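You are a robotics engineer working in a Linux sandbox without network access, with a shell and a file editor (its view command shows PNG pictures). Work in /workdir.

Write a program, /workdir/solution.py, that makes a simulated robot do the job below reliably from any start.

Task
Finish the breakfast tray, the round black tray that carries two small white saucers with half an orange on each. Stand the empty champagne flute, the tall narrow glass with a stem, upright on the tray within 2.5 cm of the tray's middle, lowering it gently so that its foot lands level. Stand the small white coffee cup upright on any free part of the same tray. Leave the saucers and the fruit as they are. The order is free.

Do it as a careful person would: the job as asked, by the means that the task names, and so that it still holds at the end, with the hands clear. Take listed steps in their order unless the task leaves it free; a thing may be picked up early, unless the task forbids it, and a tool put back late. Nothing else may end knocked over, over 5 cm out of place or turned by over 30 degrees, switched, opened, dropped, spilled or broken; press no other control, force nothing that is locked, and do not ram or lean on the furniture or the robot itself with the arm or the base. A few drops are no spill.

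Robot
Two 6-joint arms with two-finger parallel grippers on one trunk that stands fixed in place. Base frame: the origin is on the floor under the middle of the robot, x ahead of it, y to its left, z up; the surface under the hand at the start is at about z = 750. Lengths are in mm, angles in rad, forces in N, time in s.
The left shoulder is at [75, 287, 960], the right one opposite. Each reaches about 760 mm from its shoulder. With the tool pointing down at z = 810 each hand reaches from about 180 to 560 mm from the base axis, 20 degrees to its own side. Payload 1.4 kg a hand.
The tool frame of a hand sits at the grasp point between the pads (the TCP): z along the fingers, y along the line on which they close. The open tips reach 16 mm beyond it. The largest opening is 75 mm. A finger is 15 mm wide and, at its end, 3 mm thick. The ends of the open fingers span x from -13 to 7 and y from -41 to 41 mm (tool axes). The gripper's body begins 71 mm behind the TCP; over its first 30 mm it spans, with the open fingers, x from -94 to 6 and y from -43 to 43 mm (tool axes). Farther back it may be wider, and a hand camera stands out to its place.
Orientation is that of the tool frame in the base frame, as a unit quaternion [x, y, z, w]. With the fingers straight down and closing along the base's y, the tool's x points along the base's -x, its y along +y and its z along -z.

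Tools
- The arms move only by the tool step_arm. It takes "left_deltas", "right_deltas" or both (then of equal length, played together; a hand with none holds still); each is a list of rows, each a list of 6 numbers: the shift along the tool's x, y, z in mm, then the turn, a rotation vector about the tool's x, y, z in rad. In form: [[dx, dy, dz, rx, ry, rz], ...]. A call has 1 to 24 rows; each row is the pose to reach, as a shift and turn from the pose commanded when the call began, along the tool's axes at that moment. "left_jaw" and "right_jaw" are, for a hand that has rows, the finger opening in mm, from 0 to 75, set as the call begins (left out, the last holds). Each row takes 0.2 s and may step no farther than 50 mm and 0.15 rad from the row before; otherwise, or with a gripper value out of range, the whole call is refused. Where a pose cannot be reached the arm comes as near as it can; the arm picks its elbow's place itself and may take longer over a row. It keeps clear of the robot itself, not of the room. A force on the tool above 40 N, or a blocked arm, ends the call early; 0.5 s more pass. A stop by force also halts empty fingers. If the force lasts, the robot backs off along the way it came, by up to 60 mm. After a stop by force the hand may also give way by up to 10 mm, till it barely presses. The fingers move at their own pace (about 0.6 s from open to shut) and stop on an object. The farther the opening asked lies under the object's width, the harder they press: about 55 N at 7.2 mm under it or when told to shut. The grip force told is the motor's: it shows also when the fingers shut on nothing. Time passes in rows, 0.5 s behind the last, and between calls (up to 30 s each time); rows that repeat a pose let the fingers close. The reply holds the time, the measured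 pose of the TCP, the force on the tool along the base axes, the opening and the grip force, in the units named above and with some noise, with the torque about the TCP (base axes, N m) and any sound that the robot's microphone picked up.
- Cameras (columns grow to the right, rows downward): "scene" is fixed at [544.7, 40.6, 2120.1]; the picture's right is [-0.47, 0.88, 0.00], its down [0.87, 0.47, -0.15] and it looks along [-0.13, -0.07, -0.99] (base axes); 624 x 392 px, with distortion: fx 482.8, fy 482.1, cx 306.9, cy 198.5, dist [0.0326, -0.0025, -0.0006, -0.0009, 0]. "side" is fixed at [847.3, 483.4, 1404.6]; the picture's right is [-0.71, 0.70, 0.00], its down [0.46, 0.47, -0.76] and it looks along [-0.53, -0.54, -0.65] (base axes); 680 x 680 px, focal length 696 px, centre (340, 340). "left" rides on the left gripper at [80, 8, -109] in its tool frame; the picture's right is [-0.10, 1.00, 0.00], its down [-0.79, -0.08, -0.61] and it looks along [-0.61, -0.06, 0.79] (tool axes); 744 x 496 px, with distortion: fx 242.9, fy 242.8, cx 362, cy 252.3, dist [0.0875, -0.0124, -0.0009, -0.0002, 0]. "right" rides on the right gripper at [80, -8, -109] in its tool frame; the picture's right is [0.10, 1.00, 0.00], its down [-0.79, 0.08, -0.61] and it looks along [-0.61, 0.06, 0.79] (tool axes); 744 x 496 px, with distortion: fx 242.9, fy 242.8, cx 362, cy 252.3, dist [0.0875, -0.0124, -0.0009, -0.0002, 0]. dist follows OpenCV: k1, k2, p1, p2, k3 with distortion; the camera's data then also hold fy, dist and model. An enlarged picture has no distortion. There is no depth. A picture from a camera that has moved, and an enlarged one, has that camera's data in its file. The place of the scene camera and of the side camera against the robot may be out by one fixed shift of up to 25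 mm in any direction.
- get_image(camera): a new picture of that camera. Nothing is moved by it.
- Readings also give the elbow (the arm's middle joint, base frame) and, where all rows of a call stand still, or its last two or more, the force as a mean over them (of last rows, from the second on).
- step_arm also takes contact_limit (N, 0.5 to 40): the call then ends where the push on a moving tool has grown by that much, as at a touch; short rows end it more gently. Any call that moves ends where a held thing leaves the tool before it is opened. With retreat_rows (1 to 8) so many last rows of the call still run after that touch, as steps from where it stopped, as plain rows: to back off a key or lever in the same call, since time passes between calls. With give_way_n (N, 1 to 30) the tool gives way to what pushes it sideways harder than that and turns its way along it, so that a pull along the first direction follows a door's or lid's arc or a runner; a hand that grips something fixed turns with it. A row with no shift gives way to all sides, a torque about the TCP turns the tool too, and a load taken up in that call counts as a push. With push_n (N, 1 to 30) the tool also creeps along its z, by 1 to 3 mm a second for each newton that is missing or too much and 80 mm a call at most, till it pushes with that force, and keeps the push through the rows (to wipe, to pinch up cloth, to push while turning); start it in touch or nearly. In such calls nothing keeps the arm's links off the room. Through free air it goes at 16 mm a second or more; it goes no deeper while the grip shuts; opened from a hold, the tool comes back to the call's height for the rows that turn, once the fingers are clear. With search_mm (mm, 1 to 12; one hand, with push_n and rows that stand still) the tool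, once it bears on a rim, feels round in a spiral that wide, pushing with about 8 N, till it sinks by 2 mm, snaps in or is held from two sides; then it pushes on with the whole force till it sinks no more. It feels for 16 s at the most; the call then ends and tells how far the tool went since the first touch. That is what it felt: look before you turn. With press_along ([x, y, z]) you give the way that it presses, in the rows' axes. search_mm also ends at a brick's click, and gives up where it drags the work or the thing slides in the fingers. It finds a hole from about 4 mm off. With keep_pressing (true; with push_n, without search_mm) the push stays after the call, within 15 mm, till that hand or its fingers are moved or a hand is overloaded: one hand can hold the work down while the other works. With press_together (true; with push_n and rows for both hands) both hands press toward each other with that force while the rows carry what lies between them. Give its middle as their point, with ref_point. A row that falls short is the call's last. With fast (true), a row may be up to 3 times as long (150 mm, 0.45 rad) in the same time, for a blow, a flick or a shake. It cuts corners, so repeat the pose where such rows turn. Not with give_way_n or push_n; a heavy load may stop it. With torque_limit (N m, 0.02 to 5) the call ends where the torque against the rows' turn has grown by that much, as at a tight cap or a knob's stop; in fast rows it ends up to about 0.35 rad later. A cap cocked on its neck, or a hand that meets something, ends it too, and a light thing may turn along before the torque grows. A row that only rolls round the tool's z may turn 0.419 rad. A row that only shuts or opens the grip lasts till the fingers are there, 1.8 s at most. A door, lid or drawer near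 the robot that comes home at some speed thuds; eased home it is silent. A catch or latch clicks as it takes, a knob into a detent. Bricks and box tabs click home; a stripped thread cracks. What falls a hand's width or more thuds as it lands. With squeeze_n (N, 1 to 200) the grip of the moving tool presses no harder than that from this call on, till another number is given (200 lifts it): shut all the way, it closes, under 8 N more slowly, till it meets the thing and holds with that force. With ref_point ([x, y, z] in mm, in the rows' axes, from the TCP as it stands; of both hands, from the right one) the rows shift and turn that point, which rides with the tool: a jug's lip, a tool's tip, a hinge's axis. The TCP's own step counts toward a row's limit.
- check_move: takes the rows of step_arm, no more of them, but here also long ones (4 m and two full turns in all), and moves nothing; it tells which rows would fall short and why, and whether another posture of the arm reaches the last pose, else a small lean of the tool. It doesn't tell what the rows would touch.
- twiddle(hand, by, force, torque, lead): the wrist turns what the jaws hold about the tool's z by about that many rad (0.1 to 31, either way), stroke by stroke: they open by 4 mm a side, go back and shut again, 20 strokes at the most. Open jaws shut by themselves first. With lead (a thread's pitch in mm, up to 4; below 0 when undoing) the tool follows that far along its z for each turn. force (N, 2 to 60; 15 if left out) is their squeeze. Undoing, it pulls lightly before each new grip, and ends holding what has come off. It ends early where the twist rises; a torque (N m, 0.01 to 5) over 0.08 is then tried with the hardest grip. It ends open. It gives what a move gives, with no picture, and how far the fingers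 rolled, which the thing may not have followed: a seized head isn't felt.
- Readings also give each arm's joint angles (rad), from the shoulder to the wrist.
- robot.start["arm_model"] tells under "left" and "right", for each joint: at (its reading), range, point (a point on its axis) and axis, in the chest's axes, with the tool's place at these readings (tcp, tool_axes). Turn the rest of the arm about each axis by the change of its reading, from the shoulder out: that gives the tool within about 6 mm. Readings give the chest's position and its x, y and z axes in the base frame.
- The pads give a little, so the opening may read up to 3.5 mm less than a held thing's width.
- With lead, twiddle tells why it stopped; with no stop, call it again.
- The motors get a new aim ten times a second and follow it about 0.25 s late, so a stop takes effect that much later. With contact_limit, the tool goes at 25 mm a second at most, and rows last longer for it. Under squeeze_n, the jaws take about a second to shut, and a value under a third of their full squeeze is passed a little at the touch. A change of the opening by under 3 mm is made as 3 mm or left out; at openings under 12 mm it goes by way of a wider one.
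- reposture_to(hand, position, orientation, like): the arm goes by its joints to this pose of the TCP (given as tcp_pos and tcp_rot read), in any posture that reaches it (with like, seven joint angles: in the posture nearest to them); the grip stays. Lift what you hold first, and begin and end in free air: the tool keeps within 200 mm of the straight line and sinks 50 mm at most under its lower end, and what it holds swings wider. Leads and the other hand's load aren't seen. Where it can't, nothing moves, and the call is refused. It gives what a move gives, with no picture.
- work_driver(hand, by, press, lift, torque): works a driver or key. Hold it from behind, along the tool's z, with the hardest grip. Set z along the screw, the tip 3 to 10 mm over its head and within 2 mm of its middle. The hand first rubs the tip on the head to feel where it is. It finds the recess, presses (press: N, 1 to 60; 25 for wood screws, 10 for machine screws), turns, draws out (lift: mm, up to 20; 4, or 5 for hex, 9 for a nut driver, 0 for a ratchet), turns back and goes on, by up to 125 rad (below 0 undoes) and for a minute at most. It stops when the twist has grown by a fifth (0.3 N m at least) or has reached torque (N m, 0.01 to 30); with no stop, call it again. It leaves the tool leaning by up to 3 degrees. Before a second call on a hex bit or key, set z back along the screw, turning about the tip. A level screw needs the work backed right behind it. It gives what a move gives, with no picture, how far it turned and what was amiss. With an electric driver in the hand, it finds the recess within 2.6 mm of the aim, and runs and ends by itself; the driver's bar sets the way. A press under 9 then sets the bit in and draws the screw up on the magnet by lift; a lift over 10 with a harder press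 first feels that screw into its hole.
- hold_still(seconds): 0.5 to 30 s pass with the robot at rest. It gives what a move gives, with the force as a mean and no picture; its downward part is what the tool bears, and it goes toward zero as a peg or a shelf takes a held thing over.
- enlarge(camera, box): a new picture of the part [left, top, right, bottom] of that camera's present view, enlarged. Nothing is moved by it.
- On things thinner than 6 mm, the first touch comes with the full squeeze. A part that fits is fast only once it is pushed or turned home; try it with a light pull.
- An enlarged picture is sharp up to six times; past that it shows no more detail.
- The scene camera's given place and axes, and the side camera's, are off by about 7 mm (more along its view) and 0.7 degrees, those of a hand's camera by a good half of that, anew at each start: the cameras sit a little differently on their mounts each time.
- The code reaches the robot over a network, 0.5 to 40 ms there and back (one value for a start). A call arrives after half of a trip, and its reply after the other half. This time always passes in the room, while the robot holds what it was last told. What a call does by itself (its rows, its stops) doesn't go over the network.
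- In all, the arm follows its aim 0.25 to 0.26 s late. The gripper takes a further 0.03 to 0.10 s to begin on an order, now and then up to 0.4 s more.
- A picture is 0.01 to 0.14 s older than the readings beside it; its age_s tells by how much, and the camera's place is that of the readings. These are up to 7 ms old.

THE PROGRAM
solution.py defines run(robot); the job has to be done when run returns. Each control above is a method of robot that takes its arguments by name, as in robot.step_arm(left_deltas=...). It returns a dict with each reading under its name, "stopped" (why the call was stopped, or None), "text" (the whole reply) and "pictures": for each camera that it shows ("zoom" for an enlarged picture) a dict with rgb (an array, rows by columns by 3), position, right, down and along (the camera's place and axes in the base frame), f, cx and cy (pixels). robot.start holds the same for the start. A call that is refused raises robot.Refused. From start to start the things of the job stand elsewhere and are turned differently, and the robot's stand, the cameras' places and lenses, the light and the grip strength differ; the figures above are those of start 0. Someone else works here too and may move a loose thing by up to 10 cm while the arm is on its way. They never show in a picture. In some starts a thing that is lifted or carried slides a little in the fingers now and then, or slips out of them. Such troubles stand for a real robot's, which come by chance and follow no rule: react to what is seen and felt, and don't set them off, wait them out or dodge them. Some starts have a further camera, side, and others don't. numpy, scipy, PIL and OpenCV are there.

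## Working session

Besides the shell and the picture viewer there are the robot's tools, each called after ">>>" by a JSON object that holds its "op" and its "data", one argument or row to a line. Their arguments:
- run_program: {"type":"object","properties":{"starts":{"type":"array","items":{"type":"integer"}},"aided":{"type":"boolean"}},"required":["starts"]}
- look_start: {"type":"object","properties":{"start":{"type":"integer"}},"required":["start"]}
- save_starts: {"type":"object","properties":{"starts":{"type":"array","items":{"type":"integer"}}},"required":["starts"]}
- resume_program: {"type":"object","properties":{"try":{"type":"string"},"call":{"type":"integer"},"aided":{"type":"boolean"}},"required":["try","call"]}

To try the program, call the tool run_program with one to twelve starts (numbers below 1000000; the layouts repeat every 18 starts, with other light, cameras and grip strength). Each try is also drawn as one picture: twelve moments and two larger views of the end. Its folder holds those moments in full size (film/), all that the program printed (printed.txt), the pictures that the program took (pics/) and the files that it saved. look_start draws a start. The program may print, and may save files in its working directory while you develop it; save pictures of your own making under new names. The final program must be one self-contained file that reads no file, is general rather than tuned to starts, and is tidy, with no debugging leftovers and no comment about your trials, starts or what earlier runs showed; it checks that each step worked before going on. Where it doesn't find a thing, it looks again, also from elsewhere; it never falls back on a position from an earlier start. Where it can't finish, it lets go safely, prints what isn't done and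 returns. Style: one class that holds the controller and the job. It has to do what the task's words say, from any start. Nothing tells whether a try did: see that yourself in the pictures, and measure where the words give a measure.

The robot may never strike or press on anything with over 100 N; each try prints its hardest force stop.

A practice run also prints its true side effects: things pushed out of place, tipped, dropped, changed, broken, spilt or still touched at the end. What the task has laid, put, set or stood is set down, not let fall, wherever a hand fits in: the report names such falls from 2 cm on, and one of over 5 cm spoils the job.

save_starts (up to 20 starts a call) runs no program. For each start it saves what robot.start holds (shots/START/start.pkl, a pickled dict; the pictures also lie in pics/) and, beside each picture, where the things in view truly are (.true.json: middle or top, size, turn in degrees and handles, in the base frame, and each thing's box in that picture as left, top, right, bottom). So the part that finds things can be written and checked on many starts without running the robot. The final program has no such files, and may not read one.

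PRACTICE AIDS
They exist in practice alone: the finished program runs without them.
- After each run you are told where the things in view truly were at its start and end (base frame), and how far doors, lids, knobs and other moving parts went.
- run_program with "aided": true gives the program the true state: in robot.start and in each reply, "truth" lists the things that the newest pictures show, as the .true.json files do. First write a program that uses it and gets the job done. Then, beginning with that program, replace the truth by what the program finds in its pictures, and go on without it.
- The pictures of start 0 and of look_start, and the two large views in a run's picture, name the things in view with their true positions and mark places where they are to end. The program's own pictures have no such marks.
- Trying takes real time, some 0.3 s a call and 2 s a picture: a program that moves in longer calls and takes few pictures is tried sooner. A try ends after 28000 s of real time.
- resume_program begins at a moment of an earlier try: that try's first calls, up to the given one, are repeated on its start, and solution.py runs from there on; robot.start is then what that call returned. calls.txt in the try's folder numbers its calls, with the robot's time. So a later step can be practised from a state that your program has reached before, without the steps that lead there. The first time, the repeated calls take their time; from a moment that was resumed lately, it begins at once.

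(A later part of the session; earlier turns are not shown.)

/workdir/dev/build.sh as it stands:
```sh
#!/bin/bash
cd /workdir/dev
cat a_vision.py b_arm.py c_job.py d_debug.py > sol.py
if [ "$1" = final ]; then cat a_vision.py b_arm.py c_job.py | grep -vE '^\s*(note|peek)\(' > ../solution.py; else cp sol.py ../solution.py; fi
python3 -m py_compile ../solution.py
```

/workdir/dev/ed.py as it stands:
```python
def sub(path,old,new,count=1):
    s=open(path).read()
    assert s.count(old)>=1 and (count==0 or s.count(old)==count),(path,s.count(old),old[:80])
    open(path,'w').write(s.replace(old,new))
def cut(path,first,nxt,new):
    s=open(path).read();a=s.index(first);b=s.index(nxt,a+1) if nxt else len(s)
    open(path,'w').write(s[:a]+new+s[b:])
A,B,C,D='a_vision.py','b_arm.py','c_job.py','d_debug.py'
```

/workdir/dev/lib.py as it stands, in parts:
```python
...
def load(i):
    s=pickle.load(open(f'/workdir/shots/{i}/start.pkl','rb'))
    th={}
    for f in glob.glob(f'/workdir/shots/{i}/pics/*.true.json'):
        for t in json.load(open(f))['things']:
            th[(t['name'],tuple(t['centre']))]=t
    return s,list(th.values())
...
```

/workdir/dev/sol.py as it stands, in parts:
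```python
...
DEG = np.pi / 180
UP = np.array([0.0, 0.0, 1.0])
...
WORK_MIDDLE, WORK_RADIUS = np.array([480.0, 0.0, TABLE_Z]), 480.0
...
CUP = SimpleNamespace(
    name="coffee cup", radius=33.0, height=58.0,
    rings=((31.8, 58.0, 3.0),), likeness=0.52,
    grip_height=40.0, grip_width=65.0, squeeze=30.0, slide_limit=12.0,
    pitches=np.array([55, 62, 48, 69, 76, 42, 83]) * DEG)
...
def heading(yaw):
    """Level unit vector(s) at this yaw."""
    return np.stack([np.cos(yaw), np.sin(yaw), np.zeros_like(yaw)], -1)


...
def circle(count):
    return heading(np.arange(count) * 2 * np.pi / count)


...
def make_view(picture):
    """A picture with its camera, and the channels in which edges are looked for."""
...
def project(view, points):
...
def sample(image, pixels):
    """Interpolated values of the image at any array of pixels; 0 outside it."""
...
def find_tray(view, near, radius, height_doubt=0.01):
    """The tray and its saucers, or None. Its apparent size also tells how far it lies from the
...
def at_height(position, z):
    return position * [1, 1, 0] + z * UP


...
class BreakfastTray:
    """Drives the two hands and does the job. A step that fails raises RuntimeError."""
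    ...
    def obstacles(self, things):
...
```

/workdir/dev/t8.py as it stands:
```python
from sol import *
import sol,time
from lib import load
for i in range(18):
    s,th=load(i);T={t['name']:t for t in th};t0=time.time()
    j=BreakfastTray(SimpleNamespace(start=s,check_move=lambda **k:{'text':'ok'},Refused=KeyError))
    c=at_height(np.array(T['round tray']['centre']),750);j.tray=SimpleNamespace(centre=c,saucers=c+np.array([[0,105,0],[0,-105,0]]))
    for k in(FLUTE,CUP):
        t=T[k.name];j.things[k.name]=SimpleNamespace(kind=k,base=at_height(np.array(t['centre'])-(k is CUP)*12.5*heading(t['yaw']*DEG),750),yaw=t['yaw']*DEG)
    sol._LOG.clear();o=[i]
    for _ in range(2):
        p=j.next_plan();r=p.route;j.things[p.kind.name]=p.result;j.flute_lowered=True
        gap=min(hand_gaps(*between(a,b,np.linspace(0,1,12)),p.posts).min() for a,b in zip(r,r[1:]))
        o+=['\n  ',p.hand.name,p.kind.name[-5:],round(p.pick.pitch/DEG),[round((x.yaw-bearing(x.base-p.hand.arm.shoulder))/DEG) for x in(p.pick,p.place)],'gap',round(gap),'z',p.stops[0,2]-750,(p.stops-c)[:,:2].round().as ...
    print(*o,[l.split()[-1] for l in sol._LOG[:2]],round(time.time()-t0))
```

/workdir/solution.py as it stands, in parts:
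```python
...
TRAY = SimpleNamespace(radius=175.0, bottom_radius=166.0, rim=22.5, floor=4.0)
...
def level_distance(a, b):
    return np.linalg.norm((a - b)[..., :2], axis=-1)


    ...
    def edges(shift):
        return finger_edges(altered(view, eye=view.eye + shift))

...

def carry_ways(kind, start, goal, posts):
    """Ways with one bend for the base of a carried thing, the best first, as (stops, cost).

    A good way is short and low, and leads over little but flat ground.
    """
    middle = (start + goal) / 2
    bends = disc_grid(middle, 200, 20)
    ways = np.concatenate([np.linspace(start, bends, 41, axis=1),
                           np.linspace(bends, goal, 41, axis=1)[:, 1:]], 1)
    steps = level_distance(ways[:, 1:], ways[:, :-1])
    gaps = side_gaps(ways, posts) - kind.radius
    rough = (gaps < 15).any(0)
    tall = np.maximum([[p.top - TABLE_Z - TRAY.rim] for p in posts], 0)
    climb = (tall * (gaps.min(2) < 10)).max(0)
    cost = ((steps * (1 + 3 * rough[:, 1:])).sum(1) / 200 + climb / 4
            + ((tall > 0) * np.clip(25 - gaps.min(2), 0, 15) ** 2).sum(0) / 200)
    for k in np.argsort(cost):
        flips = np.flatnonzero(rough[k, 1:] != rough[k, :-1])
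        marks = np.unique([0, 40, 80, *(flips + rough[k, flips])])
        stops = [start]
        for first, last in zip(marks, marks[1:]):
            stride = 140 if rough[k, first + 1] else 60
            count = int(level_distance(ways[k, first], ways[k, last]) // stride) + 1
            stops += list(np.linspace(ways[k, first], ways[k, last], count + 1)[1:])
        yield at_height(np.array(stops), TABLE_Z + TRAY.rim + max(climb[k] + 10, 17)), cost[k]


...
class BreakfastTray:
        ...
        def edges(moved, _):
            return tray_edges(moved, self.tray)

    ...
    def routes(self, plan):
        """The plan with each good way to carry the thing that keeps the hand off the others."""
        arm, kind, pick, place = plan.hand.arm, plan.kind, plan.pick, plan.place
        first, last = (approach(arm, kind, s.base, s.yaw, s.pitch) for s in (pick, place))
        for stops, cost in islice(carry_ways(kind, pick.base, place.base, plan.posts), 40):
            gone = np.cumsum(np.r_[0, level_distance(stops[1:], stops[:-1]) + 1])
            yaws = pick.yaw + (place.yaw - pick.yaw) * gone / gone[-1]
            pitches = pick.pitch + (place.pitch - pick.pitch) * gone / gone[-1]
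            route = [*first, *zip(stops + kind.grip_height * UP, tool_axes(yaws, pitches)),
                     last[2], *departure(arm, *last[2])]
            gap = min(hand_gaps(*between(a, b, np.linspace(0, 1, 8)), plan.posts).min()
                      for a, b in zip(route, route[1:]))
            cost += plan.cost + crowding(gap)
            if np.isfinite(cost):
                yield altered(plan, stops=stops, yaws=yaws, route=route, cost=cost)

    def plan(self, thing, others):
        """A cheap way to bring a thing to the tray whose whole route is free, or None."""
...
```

View /tmp/ends.png

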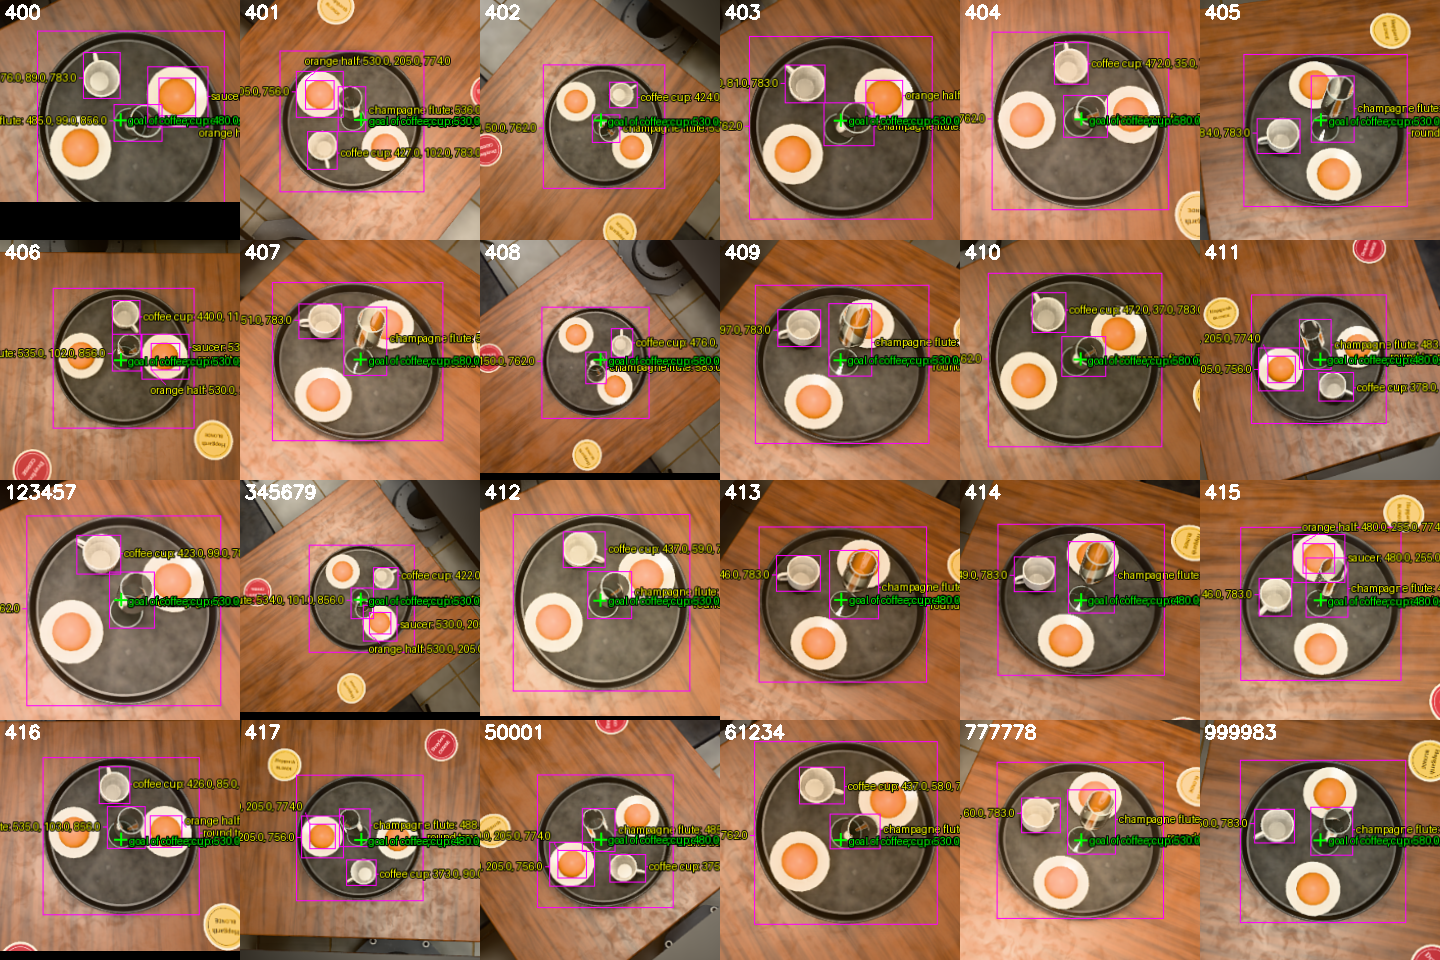

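```bash
cd /workdir; grep -nE "squeeze|left the tool|stopped" runs/026_start400/calls.txt | cut -c1-200; head -c 500 runs/026_start400/calls.txt; cmp solution.py dev/v3/solution_final.py && grep -cE "^class " solution.py
```

```text
1 1.4 s step_arm
2 4.7 s step_arm
3 6.0 s step_arm
4 9.4 s step_arm
5 9.4 s get_image
6 9.6 s enlarge
7 10.9 s enlarge
8 11.6 s enlarge
9 15.7 s step_arm
10 16.4 s step_arm
11 16.4 s get_image
12 20.7 s step_arm
13 23.9 s step_arm
14 24.6 s step_arm
15 24.6 s get_image
16 27.9 s step_arm
17 28.2 s check_move
18 28.2 s check_move
19 28.2 s check_move
20 28.2 s check_move
21 28.2 s check_move
22 29.1 s check_move
23 29.1 s check_move
24 32.1 s check_move
25 32.1 s check_move
26 32.2 s check_move
21
```

View /workdir/runs/026_start400/film.png

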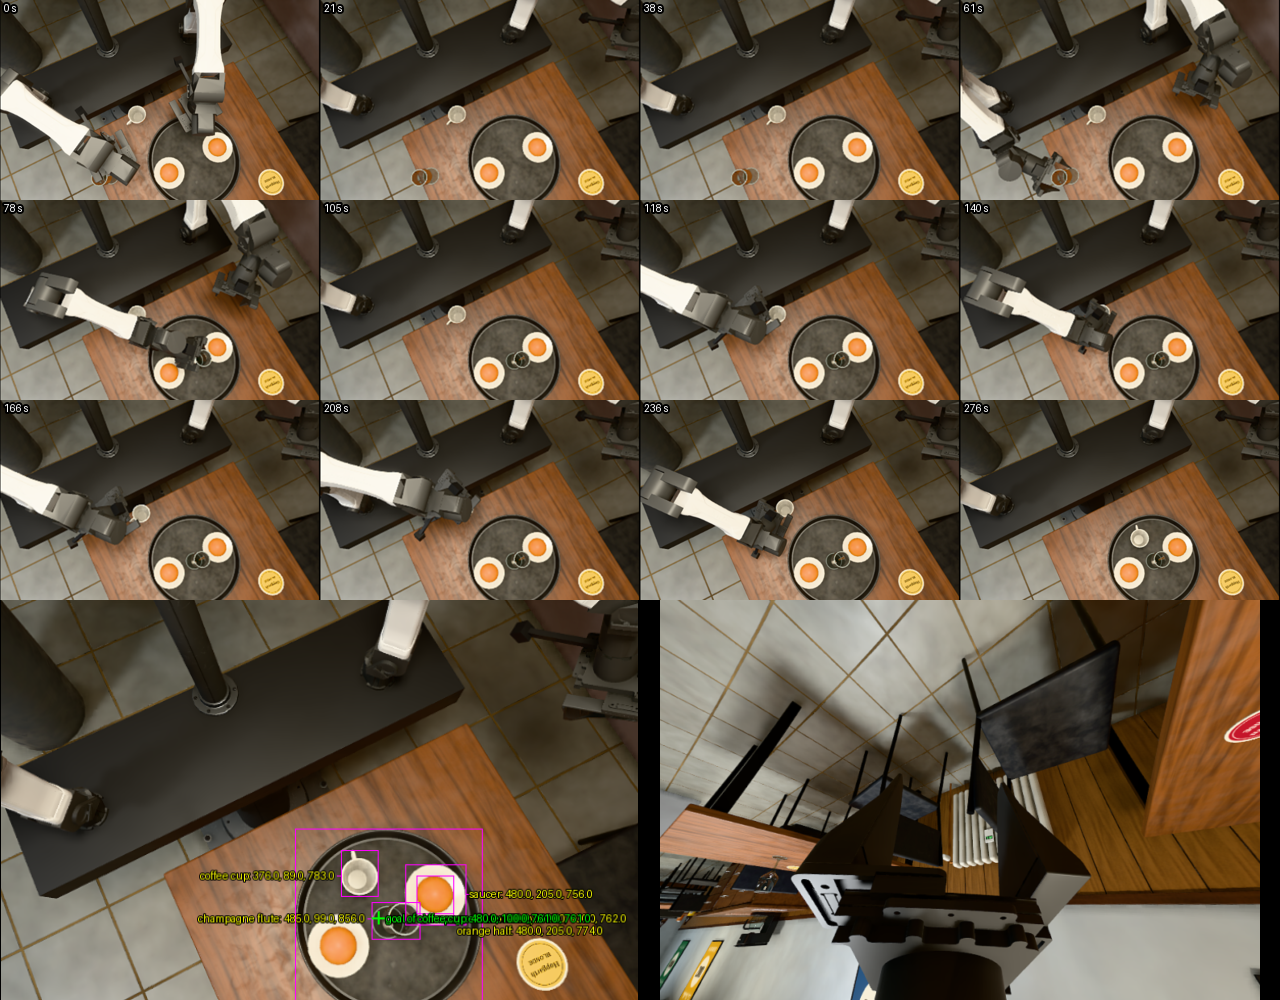

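```bash
cd /workdir/dev; cat > /tmp/q.py <<'EOF'
from sol import *
from lib import load
for i in (4,17,3):
    s,th=load(i);T={t['name']:t for t in th};v=make_view(s['pictures']['scene'])
    tr=find_tray(v,WORK_MIDDLE,WORK_RADIUS,20);c=at_height(np.array(T['round tray']['centre']),750)
    v.eye=v.eye+c-tr.centre-tr.rise*UP
    xs=np.arange(150,280.);P=np.stack(np.broadcast_arrays(xs[:,None],np.arange(-280,300,5.),750.),-1)
    prof=np.percentile(sample(v.cool,project(v,P)),25,axis=1);t=T['coffee cup']
    print(i,'edge x',xs[2:-2][np.argmin(prof[4:]-prof[:-4])],'cup axis',np.array(t['centre'])-12.5*heading(t['yaw']*DEG))
EOF
python3 - < /tmp/q.py; grep -h "plan.*cup" ../runs/02[2-5]_start{112,202,220,238,310,305}/log.txt 2>/dev/null | sed 's/.*\[\[/[[/' | cut -c1-70
```

```text
4 edge x 203.0 cup axis [231.8 -13.9 779. ]
17 edge x 203.0 cup axis [ 257.1 -258.2  779. ]
3 edge x 200.0 cup axis [ 245.6 -163.8  779. ]
[[-247, -117], [-231, -89], [-215, -60], [-215, -59], [-110, -4], [-10
[[-248, -117], [-232, -88], [-215, -59], [-110, -4], [-102, 0]]
[[-249, -115], [-255, -106], [-208, -80], [-108, -22], [-100, -18]]
[[-249, -115], [-232, -86], [-216, -57], [-111, -4], [-102, 0]]
[[-249, -113], [-249, -113], [-249, -113]]
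[[-249, -113], [-249, -113], [-249, -113]]
[[-249, -115], [-255, -106], [-208, -80], [-108, -22], [-100, -18]]
[[-249, -115], [-255, -106], [-209, -80], [-108, -22], [-100, -18]]
[[-247, -117], [-234, -87], [-210, -75], [-107, -21], [-100, -18]]
[[-249, -114], [-232, -86], [-216, -58], [-215, -57], [-110, -4], [-10
[[-238, -43], [-219, -42], [-210, -42], [-110, -3], [-102, 0]]
[[-247, -116], [-234, -87], [-210, -75], [-107, -21], [-100, -18]]
[[-227, -306], [-203, -260], [-179, -215], [-156, -169], [-95, -53], [
[[-194, -264], [-192, -217], [-190, -169], [-187, -121], [-107, -25], 
[[-186, -264], [-192, -209], [-198, -155], [-203, -101], [-201, -99], 
[[-177, -261], [-160, -217], [-143, -173], [-96, -54], [-79, -10], [-1
```

```bash
cd /workdir/dev; cat > /tmp/e.py <<'EOF'
from ed import *
sub(B,'def carry_ways(kind, start, goal, posts):','def carry_ways(kind, start, goal, tray, posts):')
sub(B,'''    A good way is short and low, and leads over little but flat ground.
''','''    A good way is short and low, and leads over little but flat ground. It keeps to the part of
    the table between the start and the tray, away from the table's edges.
''')
sub(B,'''    cost = ((steps * (1 + 3 * rough[:, 1:])).sum(1) / 200 + climb / 4
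''','''    astray = (level_distance(bends[:, None], np.linspace(start, tray.centre, 100))
              - np.linspace(0, TRAY.radius + 55, 100)).min(1)
    cost = ((steps * (1 + 3 * rough[:, 1:])).sum(1) / 200 + climb / 4 + np.maximum(astray, 0)
''')
sub(C,'''        for stops, cost in islice(carry_ways(kind, pick.base, place.base, plan.posts), 40):
''','''        ways = carry_ways(kind, pick.base, place.base, self.tray, plan.posts)
        for stops, cost in islice(ways, 40):
''')
EOF
python3 - < /tmp/e.py; ./build.sh final; awk 'length>100{print FNR": "length}' ../solution.py; python3 t8.py > /tmp/full2.txt; diff <(sed "s/ \['.*//" /tmp/full.txt) <(sed "s/ \['.*//" /tmp/full2.txt) | cut -c1-150
```

```text
11c11
<    right flute 25 [0, 0] gap 42 z 39.5 [[-31, -263], [-72, -230], [-113, -197], [-154, -164], [-196, -132], [-186, -125], [-93, -62], [0, 0]] 
---
>    right flute 25 [0, 0] gap 42 z 39.5 [[-31, -263], [-49, -219], [-92, -115], [-136, -12], [-112, -9], [-56, -5], [0, 0]] 
26c26
<    right e cup 55 [-30, -30] gap 40 z 39.5 [[-116, -314], [-134, -272], [-152, -230], [-170, -188], [-188, -146], [-179, -133], [-107, -27], [-100, 
---
>    right e cup 55 [-30, -30] gap 40 z 39.5 [[-116, -314], [-134, -267], [-152, -220], [-170, -173], [-188, -126], [-107, -26], [-100, -18]] 
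39c39
<    right flute 25 [0, 0] gap 52 z 39.5 [[20, -273], [68, -239], [115, -205], [162, -171], [210, -136], [189, -123], [94, -61], [0, 0]]
---
>    right flute 25 [0, 0] gap 52 z 39.5 [[20, -273], [42, -222], [86, -119], [130, -16], [110, -14], [55, -7], [0, 0]]
54c54
<    right flute 25 [0, 0] gap 51 z 39.5 [[37, -288], [77, -247], [118, -206], [158, -165], [198, -124], [189, -118], [94, -59], [0, 0]]
---
>    right flute 25 [0, 0] gap 51 z 39.5 [[37, -288], [48, -252], [59, -215], [89, -120], [118, -24], [110, -22], [73, -15], [36, -7], [6, -1], [0, 0]
```

```bash
cd /workdir/dev; cat > /tmp/e.py <<'EOF'
from ed import *
sub(B,'''    astray = (level_distance(bends[:, None], np.linspace(start, tray.centre, 100))
              - np.linspace(0, TRAY.radius + 55, 100)).min(1)
''','''    span = np.vstack([start, tray.centre + (TRAY.radius + 60) * circle(4)])
    astray = level_distance(bends, np.clip(bends, span.min(0), span.max(0)))
''')
sub(B,'np.maximum(astray, 0)','astray')
EOF
python3 - < /tmp/e.py; ./build.sh final; python3 t8.py > /tmp/full2.txt; diff <(sed "s/ \['.*//" /tmp/full.txt) <(sed "s/ \['.*//" /tmp/full2.txt) | cut -c1-150; cat > /tmp/q.py <<'EOF'
from sol import *
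c=np.array([481.6,103.2,750]);tr=SimpleNamespace(centre=c,saucers=c+np.array([[0,105,0],[0,-105,0]]))
posts=BreakfastTray.obstacles(SimpleNamespace(tray=tr,things={}),[])
for st,cost in islice(carry_ways(CUP,np.array([232.5,-11.5,750]),c+[-100.4,-17.7,4],tr,posts),3):print((st-c)[:,:2].round().tolist(),round(cost,2))
EOF
python3 - < /tmp/q.py; grep -cE "note\(|peek\(|keep\(|truth" ../solution.py
```

```text
[[-249.0, -115.0], [-235.0, -86.0], [-211.0, -74.0], [-107.0, -21.0], [-100.0, -18.0]] 2.61
[[-249.0, -115.0], [-207.0, -84.0], [-155.0, -46.0], [-109.0, -22.0], [-100.0, -18.0]] 2.61
[[-249.0, -115.0], [-206.0, -87.0], [-175.0, -66.0], [-108.0, -23.0], [-100.0, -18.0]] 2.62
0
```

>>> {"op": "run_program", "data": {
  "starts": [900,901,902,903,904,905,906,907,908,909,910,911]
}}

```text
start 900: the program ran to its end; ended at 164 s after 177 calls; force stops 0; side effects: none; picture: runs/028_start900/film.png
truly, at the start (base frame, mm): champagne flute middle [421.0, -202.0, 852.0], turned -179.0 degrees; round tray middle [480.0, 50.0, 762.0], turned 180.0 degrees; coffee cup middle [282.0, -207.0, 779.0], turned -138.0 degrees; orange half middle [480.0, 155.0, 774.0], turned 180.0 degrees; orange half middle [480.0, -55.0, 774.0], turned 180.0 degrees; saucer middle [480.0, 155.0, 756.0], turned 180.0 degrees; saucer middle [480.0, -55.0, 756.0], turned 180.0 degrees
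truly, at the end (base frame, mm): champagne flute middle [487.0, 50.0, 856.0], turned -169.0 degrees; round tray middle [480.0, 50.0, 762.0], turned 180.0 degrees; coffee cup middle [374.0, 39.0, 783.0], turned 176.0 degrees
Done: the champagne flute stands in its place on the tray.
Done: the coffee cup stands in its place on the tray.

start 901: the program ran to its end; ended at 164 s after 155 calls; force stops 0; side effects: none; picture: runs/028_start901/film.png
truly, at the start (base frame, mm): champagne flute middle [444.0, -128.0, 852.0], turned -136.0 degrees; round tray middle [480.0, 150.0, 762.0], turned 180.0 degrees; coffee cup middle [336.0, -140.0, 779.0], turned -95.0 degrees; orange half middle [480.0, 255.0, 774.0], turned 180.0 degrees; orange half middle [480.0, 45.0, 774.0], turned 180.0 degrees; saucer middle [480.0, 255.0, 756.0], turned 180.0 degrees; saucer middle [480.0, 45.0, 756.0], turned 180.0 degrees
truly, at the end (base frame, mm): champagne flute middle [483.0, 152.0, 856.0], turned -126.0 degrees; round tray middle [480.0, 150.0, 762.0], turned 180.0 degrees; coffee cup middle [375.0, 152.0, 783.0], turned -144.0 degrees; orange half middle [480.0, 255.0, 774.0], turned 180.0 degrees; saucer middle [480.0, 255.0, 756.0], turned 180.0 degrees
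Done: the champagne flute stands in its place on the tray.
Done: the coffee cup stands in its place on the tray.

start 902: the program ran to its end; ended at 291 s after 312 calls; force stops 0; side effects: none; picture: runs/028_start902/film.png
truly, at the start (base frame, mm): champagne flute middle [589.0, -154.0, 852.0], turned 140.0 degrees; round tray middle [530.0, 100.0, 762.0], turned 180.0 degrees; coffee cup middle [339.0, -198.0, 779.0], turned 153.0 degrees; orange half middle [530.0, -5.0, 774.0], turned 180.0 degrees; saucer middle [530.0, -5.0, 756.0], turned 180.0 degrees; orange half middle [530.0, 205.0, 774.0], turned 180.0 degrees; saucer middle [530.0, 205.0, 756.0], turned 180.0 degrees
truly, at the end (base frame, mm): champagne flute middle [535.0, 101.0, 856.0], turned 144.0 degrees; round tray middle [530.0, 100.0, 762.0], turned 180.0 degrees; coffee cup middle [424.0, 81.0, 783.0], turned -163.0 degrees; orange half middle [530.0, 205.0, 774.0], turned 180.0 degrees; saucer middle [530.0, 205.0, 756.0], turned 180.0 degrees
Setback: the champagne flute has slid in the fingers.
Setback: the champagne flute has slid in the fingers.
Done: the champagne flute stands in its place on the tray.
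Done: the coffee cup stands in its place on the tray.

start 903: the program ran to its end; ended at 161 s after 289 calls; force stops 0; side effects: none; picture: runs/028_start903/film.png
truly, at the start (base frame, mm): champagne flute middle [449.0, -163.0, 852.0], turned -155.0 degrees; round tray middle [480.0, 100.0, 762.0], turned 180.0 degrees; coffee cup middle [255.0, -172.0, 779.0], turned -41.0 degrees; orange half middle [480.0, -5.0, 774.0], turned 180.0 degrees; orange half middle [480.0, 205.0, 774.0], turned 180.0 degrees; saucer middle [480.0, -5.0, 756.0], turned 180.0 degrees; saucer middle [480.0, 205.0, 756.0], turned 180.0 degrees
truly, at the end (base frame, mm): champagne flute middle [483.0, 105.0, 856.0], turned -131.0 degrees; round tray middle [480.0, 100.0, 762.0], turned 180.0 degrees; coffee cup middle [392.0, 87.0, 783.0], turned -43.0 degrees; orange half middle [480.0, 205.0, 774.0], turned 180.0 degrees; saucer middle [480.0, 205.0, 756.0], turned 180.0 degrees
Done: the champagne flute stands in its place on the tray.
Done: the coffee cup stands in its place on the tray.

start 904: the program ran to its end; ended at 168 s after 497 calls; force stops 0; side effects: none; picture: runs/028_start904/film.png
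truly, at the start (base frame, mm): champagne flute middle [389.0, -207.0, 852.0], turned -18.0 degrees; round tray middle [480.0, 100.0, 762.0], turned 180.0 degrees; coffee cup middle [235.0, -26.0, 779.0], turned -75.0 degrees; orange half middle [480.0, 205.0, 774.0], turned 180.0 degrees; orange half middle [480.0, -5.0, 774.0], turned 180.0 degrees; saucer middle [480.0, 205.0, 756.0], turned 180.0 degrees; saucer middle [480.0, -5.0, 756.0], turned 180.0 degrees
truly, at the end (base frame, mm): champagne flute middle [482.0, 100.0, 856.0], turned -8.0 degrees; round tray middle [480.0, 100.0, 762.0], turned 180.0 degrees; coffee cup middle [376.0, 104.0, 783.0], turned -154.0 degrees; orange half middle [480.0, 205.0, 774.0], turned 180.0 degrees
Done: the champagne flute stands in its place on the tray.
Done: the coffee cup stands in its place on the tray.

start 905: the program ran to its end; ended at 244 s after 243 calls; force stops 0; side effects: none; picture: runs/028_start905/film.png
truly, at the start (base frame, mm): champagne flute middle [579.0, -162.0, 852.0], turned -158.0 degrees; round tray middle [530.0, 100.0, 762.0], turned 180.0 degrees; coffee cup middle [416.0, -214.0, 779.0], turned -151.0 degrees; orange half middle [530.0, 205.0, 774.0], turned 180.0 degrees; saucer middle [530.0, 205.0, 756.0], turned 180.0 degrees; orange half middle [530.0, -5.0, 774.0], turned 180.0 degrees; saucer middle [530.0, -5.0, 756.0], turned 180.0 degrees
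truly, at the end (base frame, mm): champagne flute middle [538.0, 102.0, 856.0], turned -141.0 degrees; round tray middle [530.0, 100.0, 762.0], turned 180.0 degrees; coffee cup middle [426.0, 100.0, 783.0], turned -135.0 degrees
Setback: the coffee cup is not where it was seen.
Setback: the champagne flute has slid in the fingers.
Done: the champagne flute stands in its place on the tray.
Done: the coffee cup stands in its place on the tray.

start 906: the program ran to its end; ended at 170 s after 215 calls; force stops 0; side effects: none; picture: runs/028_start906/film.png
truly, at the start (base frame, mm): champagne flute middle [454.0, -235.0, 852.0], turned -36.0 degrees; round tray middle [530.0, 50.0, 762.0], turned 180.0 degrees; coffee cup middle [293.0, -225.0, 779.0], turned -161.0 degrees; orange half middle [530.0, -55.0, 774.0], turned 180.0 degrees; orange half middle [530.0, 155.0, 774.0], turned 180.0 degrees; saucer middle [530.0, -55.0, 756.0], turned 180.0 degrees; saucer middle [530.0, 155.0, 756.0], turned 180.0 degrees
truly, at the end (base frame, mm): champagne flute middle [539.0, 52.0, 856.0], turned -9.0 degrees; round tray middle [530.0, 50.0, 762.0], turned 180.0 degrees; coffee cup middle [425.0, 40.0, 783.0], turned 151.0 degrees
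Done: the champagne flute stands in its place on the tray.
Done: the coffee cup stands in its place on the tray.

start 907: the program ran to its end; ended at 248 s after 246 calls; force stops 0; side effects: none; picture: runs/028_start907/film.png
truly, at the start (base frame, mm): champagne flute middle [525.0, -214.0, 852.0], turned -83.0 degrees; round tray middle [530.0, 100.0, 762.0], turned 180.0 degrees; coffee cup middle [355.0, -173.0, 779.0], turned 155.0 degrees; orange half middle [530.0, -5.0, 774.0], turned 180.0 degrees; saucer middle [530.0, -5.0, 756.0], turned 180.0 degrees; orange half middle [530.0, 205.0, 774.0], turned 180.0 degrees; saucer middle [530.0, 205.0, 756.0], turned 180.0 degrees
truly, at the end (base frame, mm): champagne flute middle [537.0, 98.0, 856.0], turned -46.0 degrees; round tray middle [530.0, 100.0, 762.0], turned 180.0 degrees; coffee cup middle [423.0, 82.0, 783.0], turned -167.0 degrees
Setback: the champagne flute has slid in the fingers.
Setback: the coffee cup is not where it was seen.
Done: the champagne flute stands in its place on the tray.
Done: the coffee cup stands in its place on the tray.

start 908: the program ran to its end; ended at 165 s after 169 calls; force stops 0; side effects: none; picture: runs/028_start908/film.png
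truly, at the start (base frame, mm): champagne flute middle [617.0, -267.0, 852.0], turned 177.0 degrees; round tray middle [580.0, 50.0, 762.0], turned 180.0 degrees; coffee cup middle [455.0, -256.0, 779.0], turned 139.0 degrees; orange half middle [580.0, 155.0, 774.0], turned 180.0 degrees; orange half middle [580.0, -55.0, 774.0], turned 180.0 degrees; saucer middle [580.0, 155.0, 756.0], turned 180.0 degrees; saucer middle [580.0, -55.0, 756.0], turned 180.0 degrees
truly, at the end (base frame, mm): champagne flute middle [585.0, 49.0, 856.0], turned -142.0 degrees; round tray middle [580.0, 50.0, 762.0], turned 180.0 degrees; coffee cup middle [472.0, 36.0, 783.0], turned 178.0 degrees
Done: the champagne flute stands in its place on the tray.
Done: the coffee cup stands in its place on the tray.

start 909: the program ran to its end; ended at 180 s after 188 calls; force stops 0; side effects: none; picture: runs/028_start909/film.png
truly, at the start (base frame, mm): champagne flute middle [398.0, -185.0, 852.0], turned -16.0 degrees; round tray middle [530.0, 100.0, 762.0], turned 180.0 degrees; coffee cup middle [349.0, -100.0, 779.0], turned 180.0 degrees; orange half middle [530.0, 205.0, 774.0], turned 180.0 degrees; saucer middle [530.0, 205.0, 756.0], turned 180.0 degrees; orange half middle [530.0, -5.0, 774.0], turned 180.0 degrees; saucer middle [530.0, -5.0, 756.0], turned 180.0 degrees
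truly, at the end (base frame, mm): champagne flute middle [536.0, 103.0, 856.0], turned -14.0 degrees; round tray middle [530.0, 100.0, 762.0], turned 180.0 degrees; coffee cup middle [421.0, 89.0, 783.0], turned 166.0 degrees; orange half middle [530.0, 205.0, 774.0], turned 180.0 degrees
Setback: the coffee cup is not where it was seen.
Done: the champagne flute stands in its place on the tray.
Done: the coffee cup stands in its place on the tray.

start 910: the program ran to its end; ended at 185 s after 190 calls; force stops 0; side effects: none; picture: runs/028_start910/film.png
truly, at the start (base frame, mm): champagne flute middle [593.0, -133.0, 852.0], turned -48.0 degrees; round tray middle [530.0, 100.0, 762.0], turned 180.0 degrees; coffee cup middle [378.0, -202.0, 779.0], turned 47.0 degrees; orange half middle [530.0, -5.0, 774.0], turned 180.0 degrees; saucer middle [530.0, -5.0, 756.0], turned 180.0 degrees; orange half middle [530.0, 205.0, 774.0], turned 180.0 degrees; saucer middle [530.0, 205.0, 756.0], turned 180.0 degrees
truly, at the end (base frame, mm): champagne flute middle [534.0, 104.0, 856.0], turned -24.0 degrees; round tray middle [530.0, 100.0, 762.0], turned 180.0 degrees; coffee cup middle [439.0, 113.0, 783.0], turned 46.0 degrees
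Setback: the coffee cup is not where it was seen.
Done: the champagne flute stands in its place on the tray.
Done: the coffee cup stands in its place on the tray.

start 911: the program ran to its end; ended at 245 s after 184 calls; force stops 0; side effects: cup is still touched; picture: runs/028_start911/film.png
truly, at the start (base frame, mm): champagne flute middle [683.0, -214.0, 852.0], turned -126.0 degrees; round tray middle [580.0, 50.0, 762.0], turned 180.0 degrees; coffee cup middle [349.0, -181.0, 779.0], turned -103.0 degrees; orange half middle [580.0, 155.0, 774.0], turned 180.0 degrees; saucer middle [580.0, 155.0, 756.0], turned 180.0 degrees; orange half middle [580.0, -55.0, 774.0], turned 180.0 degrees; saucer middle [580.0, -55.0, 756.0], turned 180.0 degrees
truly, at the end (base frame, mm): champagne flute middle [683.0, -214.0, 852.0], turned -126.0 degrees; round tray middle [580.0, 50.0, 762.0], turned 180.0 degrees; coffee cup middle [418.0, -88.0, 781.0], turned -126.0 degrees; orange half middle [580.0, -55.0, 774.0], turned 180.0 degrees; saucer middle [580.0, -55.0, 756.0], turned 180.0 degrees; orange half middle [580.0, 155.0, 774.0], turned 180.0 degrees; saucer middle [580.0, 155.0, 756.0], turned 180.0 degrees; beer mat middle [855.0, -170.0, 751.0], turned -35.0 degrees
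Setback: the coffee cup has slid in the fingers.
Setback: the coffee cup has slid in the fingers.
Setback: the right hand does not open.
Setback: the right hand does not open.
Setback: the right hand does not open.
Setback: the right hand does not open.
Setback: the right hand does not open.
Setback: the right hand does not open.
Setback: the right hand does not open.
Setback: the right hand does not open.
Setback: the right hand does not open.
Setback: the right hand does not open.
Setback: the right hand does not open.
Setback: the right hand does not open.
Setback: the right hand does not open.
Setback: the right hand does not open.
Setback: the right hand does not open.
Setback: the right hand does not open.
Not done: the champagne flute does not stand in its place on the tray.
Not done: the coffee cup does not stand in its place on the tray.
```

>>> {"op": "run_program", "data": {
  "starts": [912,913,914,915,916,917,922,940]
}}

```text
start 912: the program ran to its end; ended at 170 s after 207 calls; force stops 0; side effects: none; picture: runs/029_start912/film.png
truly, at the start (base frame, mm): champagne flute middle [600.0, -123.0, 852.0], turned 178.0 degrees; round tray middle [580.0, 150.0, 762.0], turned 180.0 degrees; coffee cup middle [450.0, -140.0, 779.0], turned -164.0 degrees; orange half middle [580.0, 45.0, 774.0], turned 180.0 degrees; saucer middle [580.0, 45.0, 756.0], turned 180.0 degrees; orange half middle [580.0, 255.0, 774.0], turned 180.0 degrees; saucer middle [580.0, 255.0, 756.0], turned 180.0 degrees
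truly, at the end (base frame, mm): champagne flute middle [584.0, 147.0, 856.0], turned -169.0 degrees; round tray middle [580.0, 150.0, 762.0], turned 180.0 degrees; coffee cup middle [478.0, 130.0, 783.0], turned -129.0 degrees; orange half middle [580.0, 255.0, 774.0], turned 180.0 degrees
Done: the champagne flute stands in its place on the tray.
Done: the coffee cup stands in its place on the tray.

start 913: the program ran to its end; ended at 164 s after 155 calls; force stops 0; side effects: none; picture: runs/029_start913/film.png
truly, at the start (base frame, mm): champagne flute middle [602.0, -168.0, 852.0], turned 100.0 degrees; round tray middle [530.0, 100.0, 762.0], turned 180.0 degrees; coffee cup middle [434.0, -179.0, 779.0], turned 178.0 degrees; orange half middle [530.0, -5.0, 774.0], turned 180.0 degrees; saucer middle [530.0, -5.0, 756.0], turned 180.0 degrees; orange half middle [530.0, 205.0, 774.0], turned 180.0 degrees; saucer middle [530.0, 205.0, 756.0], turned 180.0 degrees
truly, at the end (base frame, mm): champagne flute middle [536.0, 107.0, 856.0], turned 127.0 degrees; round tray middle [530.0, 100.0, 762.0], turned 180.0 degrees; coffee cup middle [421.0, 97.0, 783.0], turned -136.0 degrees
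Done: the champagne flute stands in its place on the tray.
Done: the coffee cup stands in its place on the tray.

start 914: the program ran to its end; ended at 163 s after 159 calls; force stops 0; side effects: none; picture: runs/029_start914/film.png
truly, at the start (base frame, mm): champagne flute middle [492.0, -225.0, 852.0], turned 135.0 degrees; round tray middle [580.0, 50.0, 762.0], turned 180.0 degrees; coffee cup middle [375.0, -242.0, 779.0], turned 129.0 degrees; orange half middle [580.0, 155.0, 774.0], turned 180.0 degrees; saucer middle [580.0, 155.0, 756.0], turned 180.0 degrees; orange half middle [580.0, -55.0, 774.0], turned 180.0 degrees; saucer middle [580.0, -55.0, 756.0], turned 180.0 degrees
truly, at the end (base frame, mm): champagne flute middle [586.0, 47.0, 856.0], turned -171.0 degrees; round tray middle [580.0, 50.0, 762.0], turned 180.0 degrees; coffee cup middle [475.0, 37.0, 783.0], turned 168.0 degrees
Done: the champagne flute stands in its place on the tray.
Done: the coffee cup stands in its place on the tray.

start 915: the program ran to its end; ended at 188 s after 195 calls; force stops 0; side effects: none; picture: runs/029_start915/film.png
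truly, at the start (base frame, mm): champagne flute middle [497.0, -132.0, 852.0], turned 122.0 degrees; round tray middle [480.0, 100.0, 762.0], turned 180.0 degrees; coffee cup middle [302.0, -198.0, 779.0], turned -115.0 degrees; orange half middle [480.0, 205.0, 774.0], turned 180.0 degrees; orange half middle [480.0, -5.0, 774.0], turned 180.0 degrees; saucer middle [480.0, 205.0, 756.0], turned 180.0 degrees; saucer middle [480.0, -5.0, 756.0], turned 180.0 degrees
truly, at the end (base frame, mm): champagne flute middle [486.0, 102.0, 856.0], turned 143.0 degrees; round tray middle [480.0, 100.0, 762.0], turned 180.0 degrees; coffee cup middle [374.0, 102.0, 783.0], turned -141.0 degrees; orange half middle [480.0, 205.0, 774.0], turned 180.0 degrees; saucer middle [480.0, 205.0, 756.0], turned 180.0 degrees
Setback: the coffee cup is not where it was seen.
Done: the champagne flute stands in its place on the tray.
Done: the coffee cup stands in its place on the tray.

start 916: the program ran to its end; ended at 171 s after 185 calls; force stops 0; side effects: none; picture: runs/029_start916/film.png
truly, at the start (base frame, mm): champagne flute middle [506.0, -260.0, 852.0], turned 154.0 degrees; round tray middle [530.0, 50.0, 762.0], turned 180.0 degrees; coffee cup middle [303.0, -232.0, 779.0], turned 23.0 degrees; orange half middle [530.0, -55.0, 774.0], turned 180.0 degrees; orange half middle [530.0, 155.0, 774.0], turned 180.0 degrees; saucer middle [530.0, -55.0, 756.0], turned 180.0 degrees; saucer middle [530.0, 155.0, 756.0], turned 180.0 degrees
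truly, at the end (base frame, mm): champagne flute middle [535.0, 50.0, 856.0], turned -174.0 degrees; round tray middle [530.0, 50.0, 762.0], turned 180.0 degrees; coffee cup middle [439.0, 61.0, 783.0], turned 41.0 degrees
Done: the champagne flute stands in its place on the tray.
Done: the coffee cup stands in its place on the tray.

start 917: the program ran to its end; ended at 156 s after 216 calls; force stops 0; side effects: none; picture: runs/029_start917/film.png
truly, at the start (base frame, mm): champagne flute middle [517.0, -238.0, 852.0], turned 1.0 degrees; round tray middle [480.0, 50.0, 762.0], turned 180.0 degrees; coffee cup middle [245.0, -255.0, 779.0], turned 165.0 degrees; orange half middle [480.0, -55.0, 774.0], turned 180.0 degrees; saucer middle [480.0, -55.0, 756.0], turned 180.0 degrees; orange half middle [480.0, 155.0, 774.0], turned 180.0 degrees; saucer middle [480.0, 155.0, 756.0], turned 180.0 degrees
truly, at the end (base frame, mm): champagne flute middle [485.0, 49.0, 856.0], turned 37.0 degrees; round tray middle [480.0, 50.0, 762.0], turned 180.0 degrees; coffee cup middle [372.0, 49.0, 783.0], turned -149.0 degrees
Done: the champagne flute stands in its place on the tray.
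Done: the coffee cup stands in its place on the tray.

start 922: the program ran to its end; ended at 176 s after 428 calls; force stops 0; side effects: none; picture: runs/029_start922/film.png
truly, at the start (base frame, mm): champagne flute middle [389.0, -207.0, 852.0], turned -18.0 degrees; round tray middle [480.0, 100.0, 762.0], turned 180.0 degrees; coffee cup middle [235.0, -26.0, 779.0], turned -75.0 degrees; orange half middle [480.0, 205.0, 774.0], turned 180.0 degrees; saucer middle [480.0, 205.0, 756.0], turned 180.0 degrees; orange half middle [480.0, -5.0, 774.0], turned 180.0 degrees; saucer middle [480.0, -5.0, 756.0], turned 180.0 degrees
truly, at the end (base frame, mm): champagne flute middle [486.0, 100.0, 856.0], turned -10.0 degrees; round tray middle [480.0, 100.0, 762.0], turned 180.0 degrees; coffee cup middle [377.0, 91.0, 783.0], turned 166.0 degrees; orange half middle [480.0, 205.0, 774.0], turned 180.0 degrees; saucer middle [480.0, 205.0, 756.0], turned 180.0 degrees
Done: the champagne flute stands in its place on the tray.
Done: the coffee cup stands in its place on the tray.

start 940: the program ran to its end; ended at 235 s after 831 calls; force stops 0; side effects: none; picture: runs/029_start940/film.png
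truly, at the start (base frame, mm): champagne flute middle [389.0, -207.0, 852.0], turned -18.0 degrees; round tray middle [480.0, 100.0, 762.0], turned 180.0 degrees; coffee cup middle [235.0, -26.0, 779.0], turned -75.0 degrees; orange half middle [480.0, -5.0, 774.0], turned 180.0 degrees; orange half middle [480.0, 205.0, 774.0], turned 180.0 degrees; saucer middle [480.0, -5.0, 756.0], turned 180.0 degrees; saucer middle [480.0, 205.0, 756.0], turned 180.0 degrees
truly, at the end (base frame, mm): champagne flute middle [484.0, 103.0, 856.0], turned 17.0 degrees; round tray middle [480.0, 100.0, 762.0], turned 180.0 degrees; coffee cup middle [374.0, 104.0, 783.0], turned -140.0 degrees; orange half middle [480.0, 205.0, 774.0], turned 180.0 degrees; saucer middle [480.0, 205.0, 756.0], turned 180.0 degrees
Setback: the champagne flute has slid in the fingers.
Done: the champagne flute stands in its place on the tray.
Done: the coffee cup stands in its place on the tray.
```

```bash
cd /workdir; ls; ls runs | tail -30; ls runs/028_start911 runs/028_start911/film; cat runs/028_start911/printed.txt; wc -l solution.py
```

```text
__pycache__
dev
pics
runs
shots
solution.py
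start0
summ.py
027_start412
027_start413
027_start414
027_start415
027_start416
027_start417
027_start50001
027_start61234
027_start777778
027_start999983
028_start900
028_start901
028_start902
028_start903
028_start904
028_start905
028_start906
028_start907
028_start908
028_start909
028_start910
028_start911
029_start912
029_start913
029_start914
029_start915
029_start916
029_start917
029_start922
029_start940
runs/028_start911:
calls.txt
film
film.png
pics
printed.txt
solution.py

runs/028_start911/film:
00_0s.png
01_15s.png
02_36s.png
03_54s.png
04_72s.png
05_87s.png
06_104s.png
07_119s.png
08_141s.png
09_178s.png
10_211s.png
11_245s.png
Setback: the coffee cup has slid in the fingers.
Setback: the coffee cup has slid in the fingers.
Setback: the right hand does not open.
Setback: the right hand does not open.
Setback: the right hand does not open.
Setback: the right hand does not open.
Setback: the right hand does not open.
Setback: the right hand does not open.
Setback: the right hand does not open.
Setback: the right hand does not open.
Setback: the right hand does not open.
Setback: the right hand does not open.
Setback: the right hand does not open.
Setback: the right hand does not open.
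Setback: the right hand does not open.
Setback: the right hand does not open.
Setback: the right hand does not open.
Setback: the right hand does not open.
Not done: the champagne flute does not stand in its place on the tray.
Not done: the coffee cup does not stand in its place on the tray.
1415 solution.py
```

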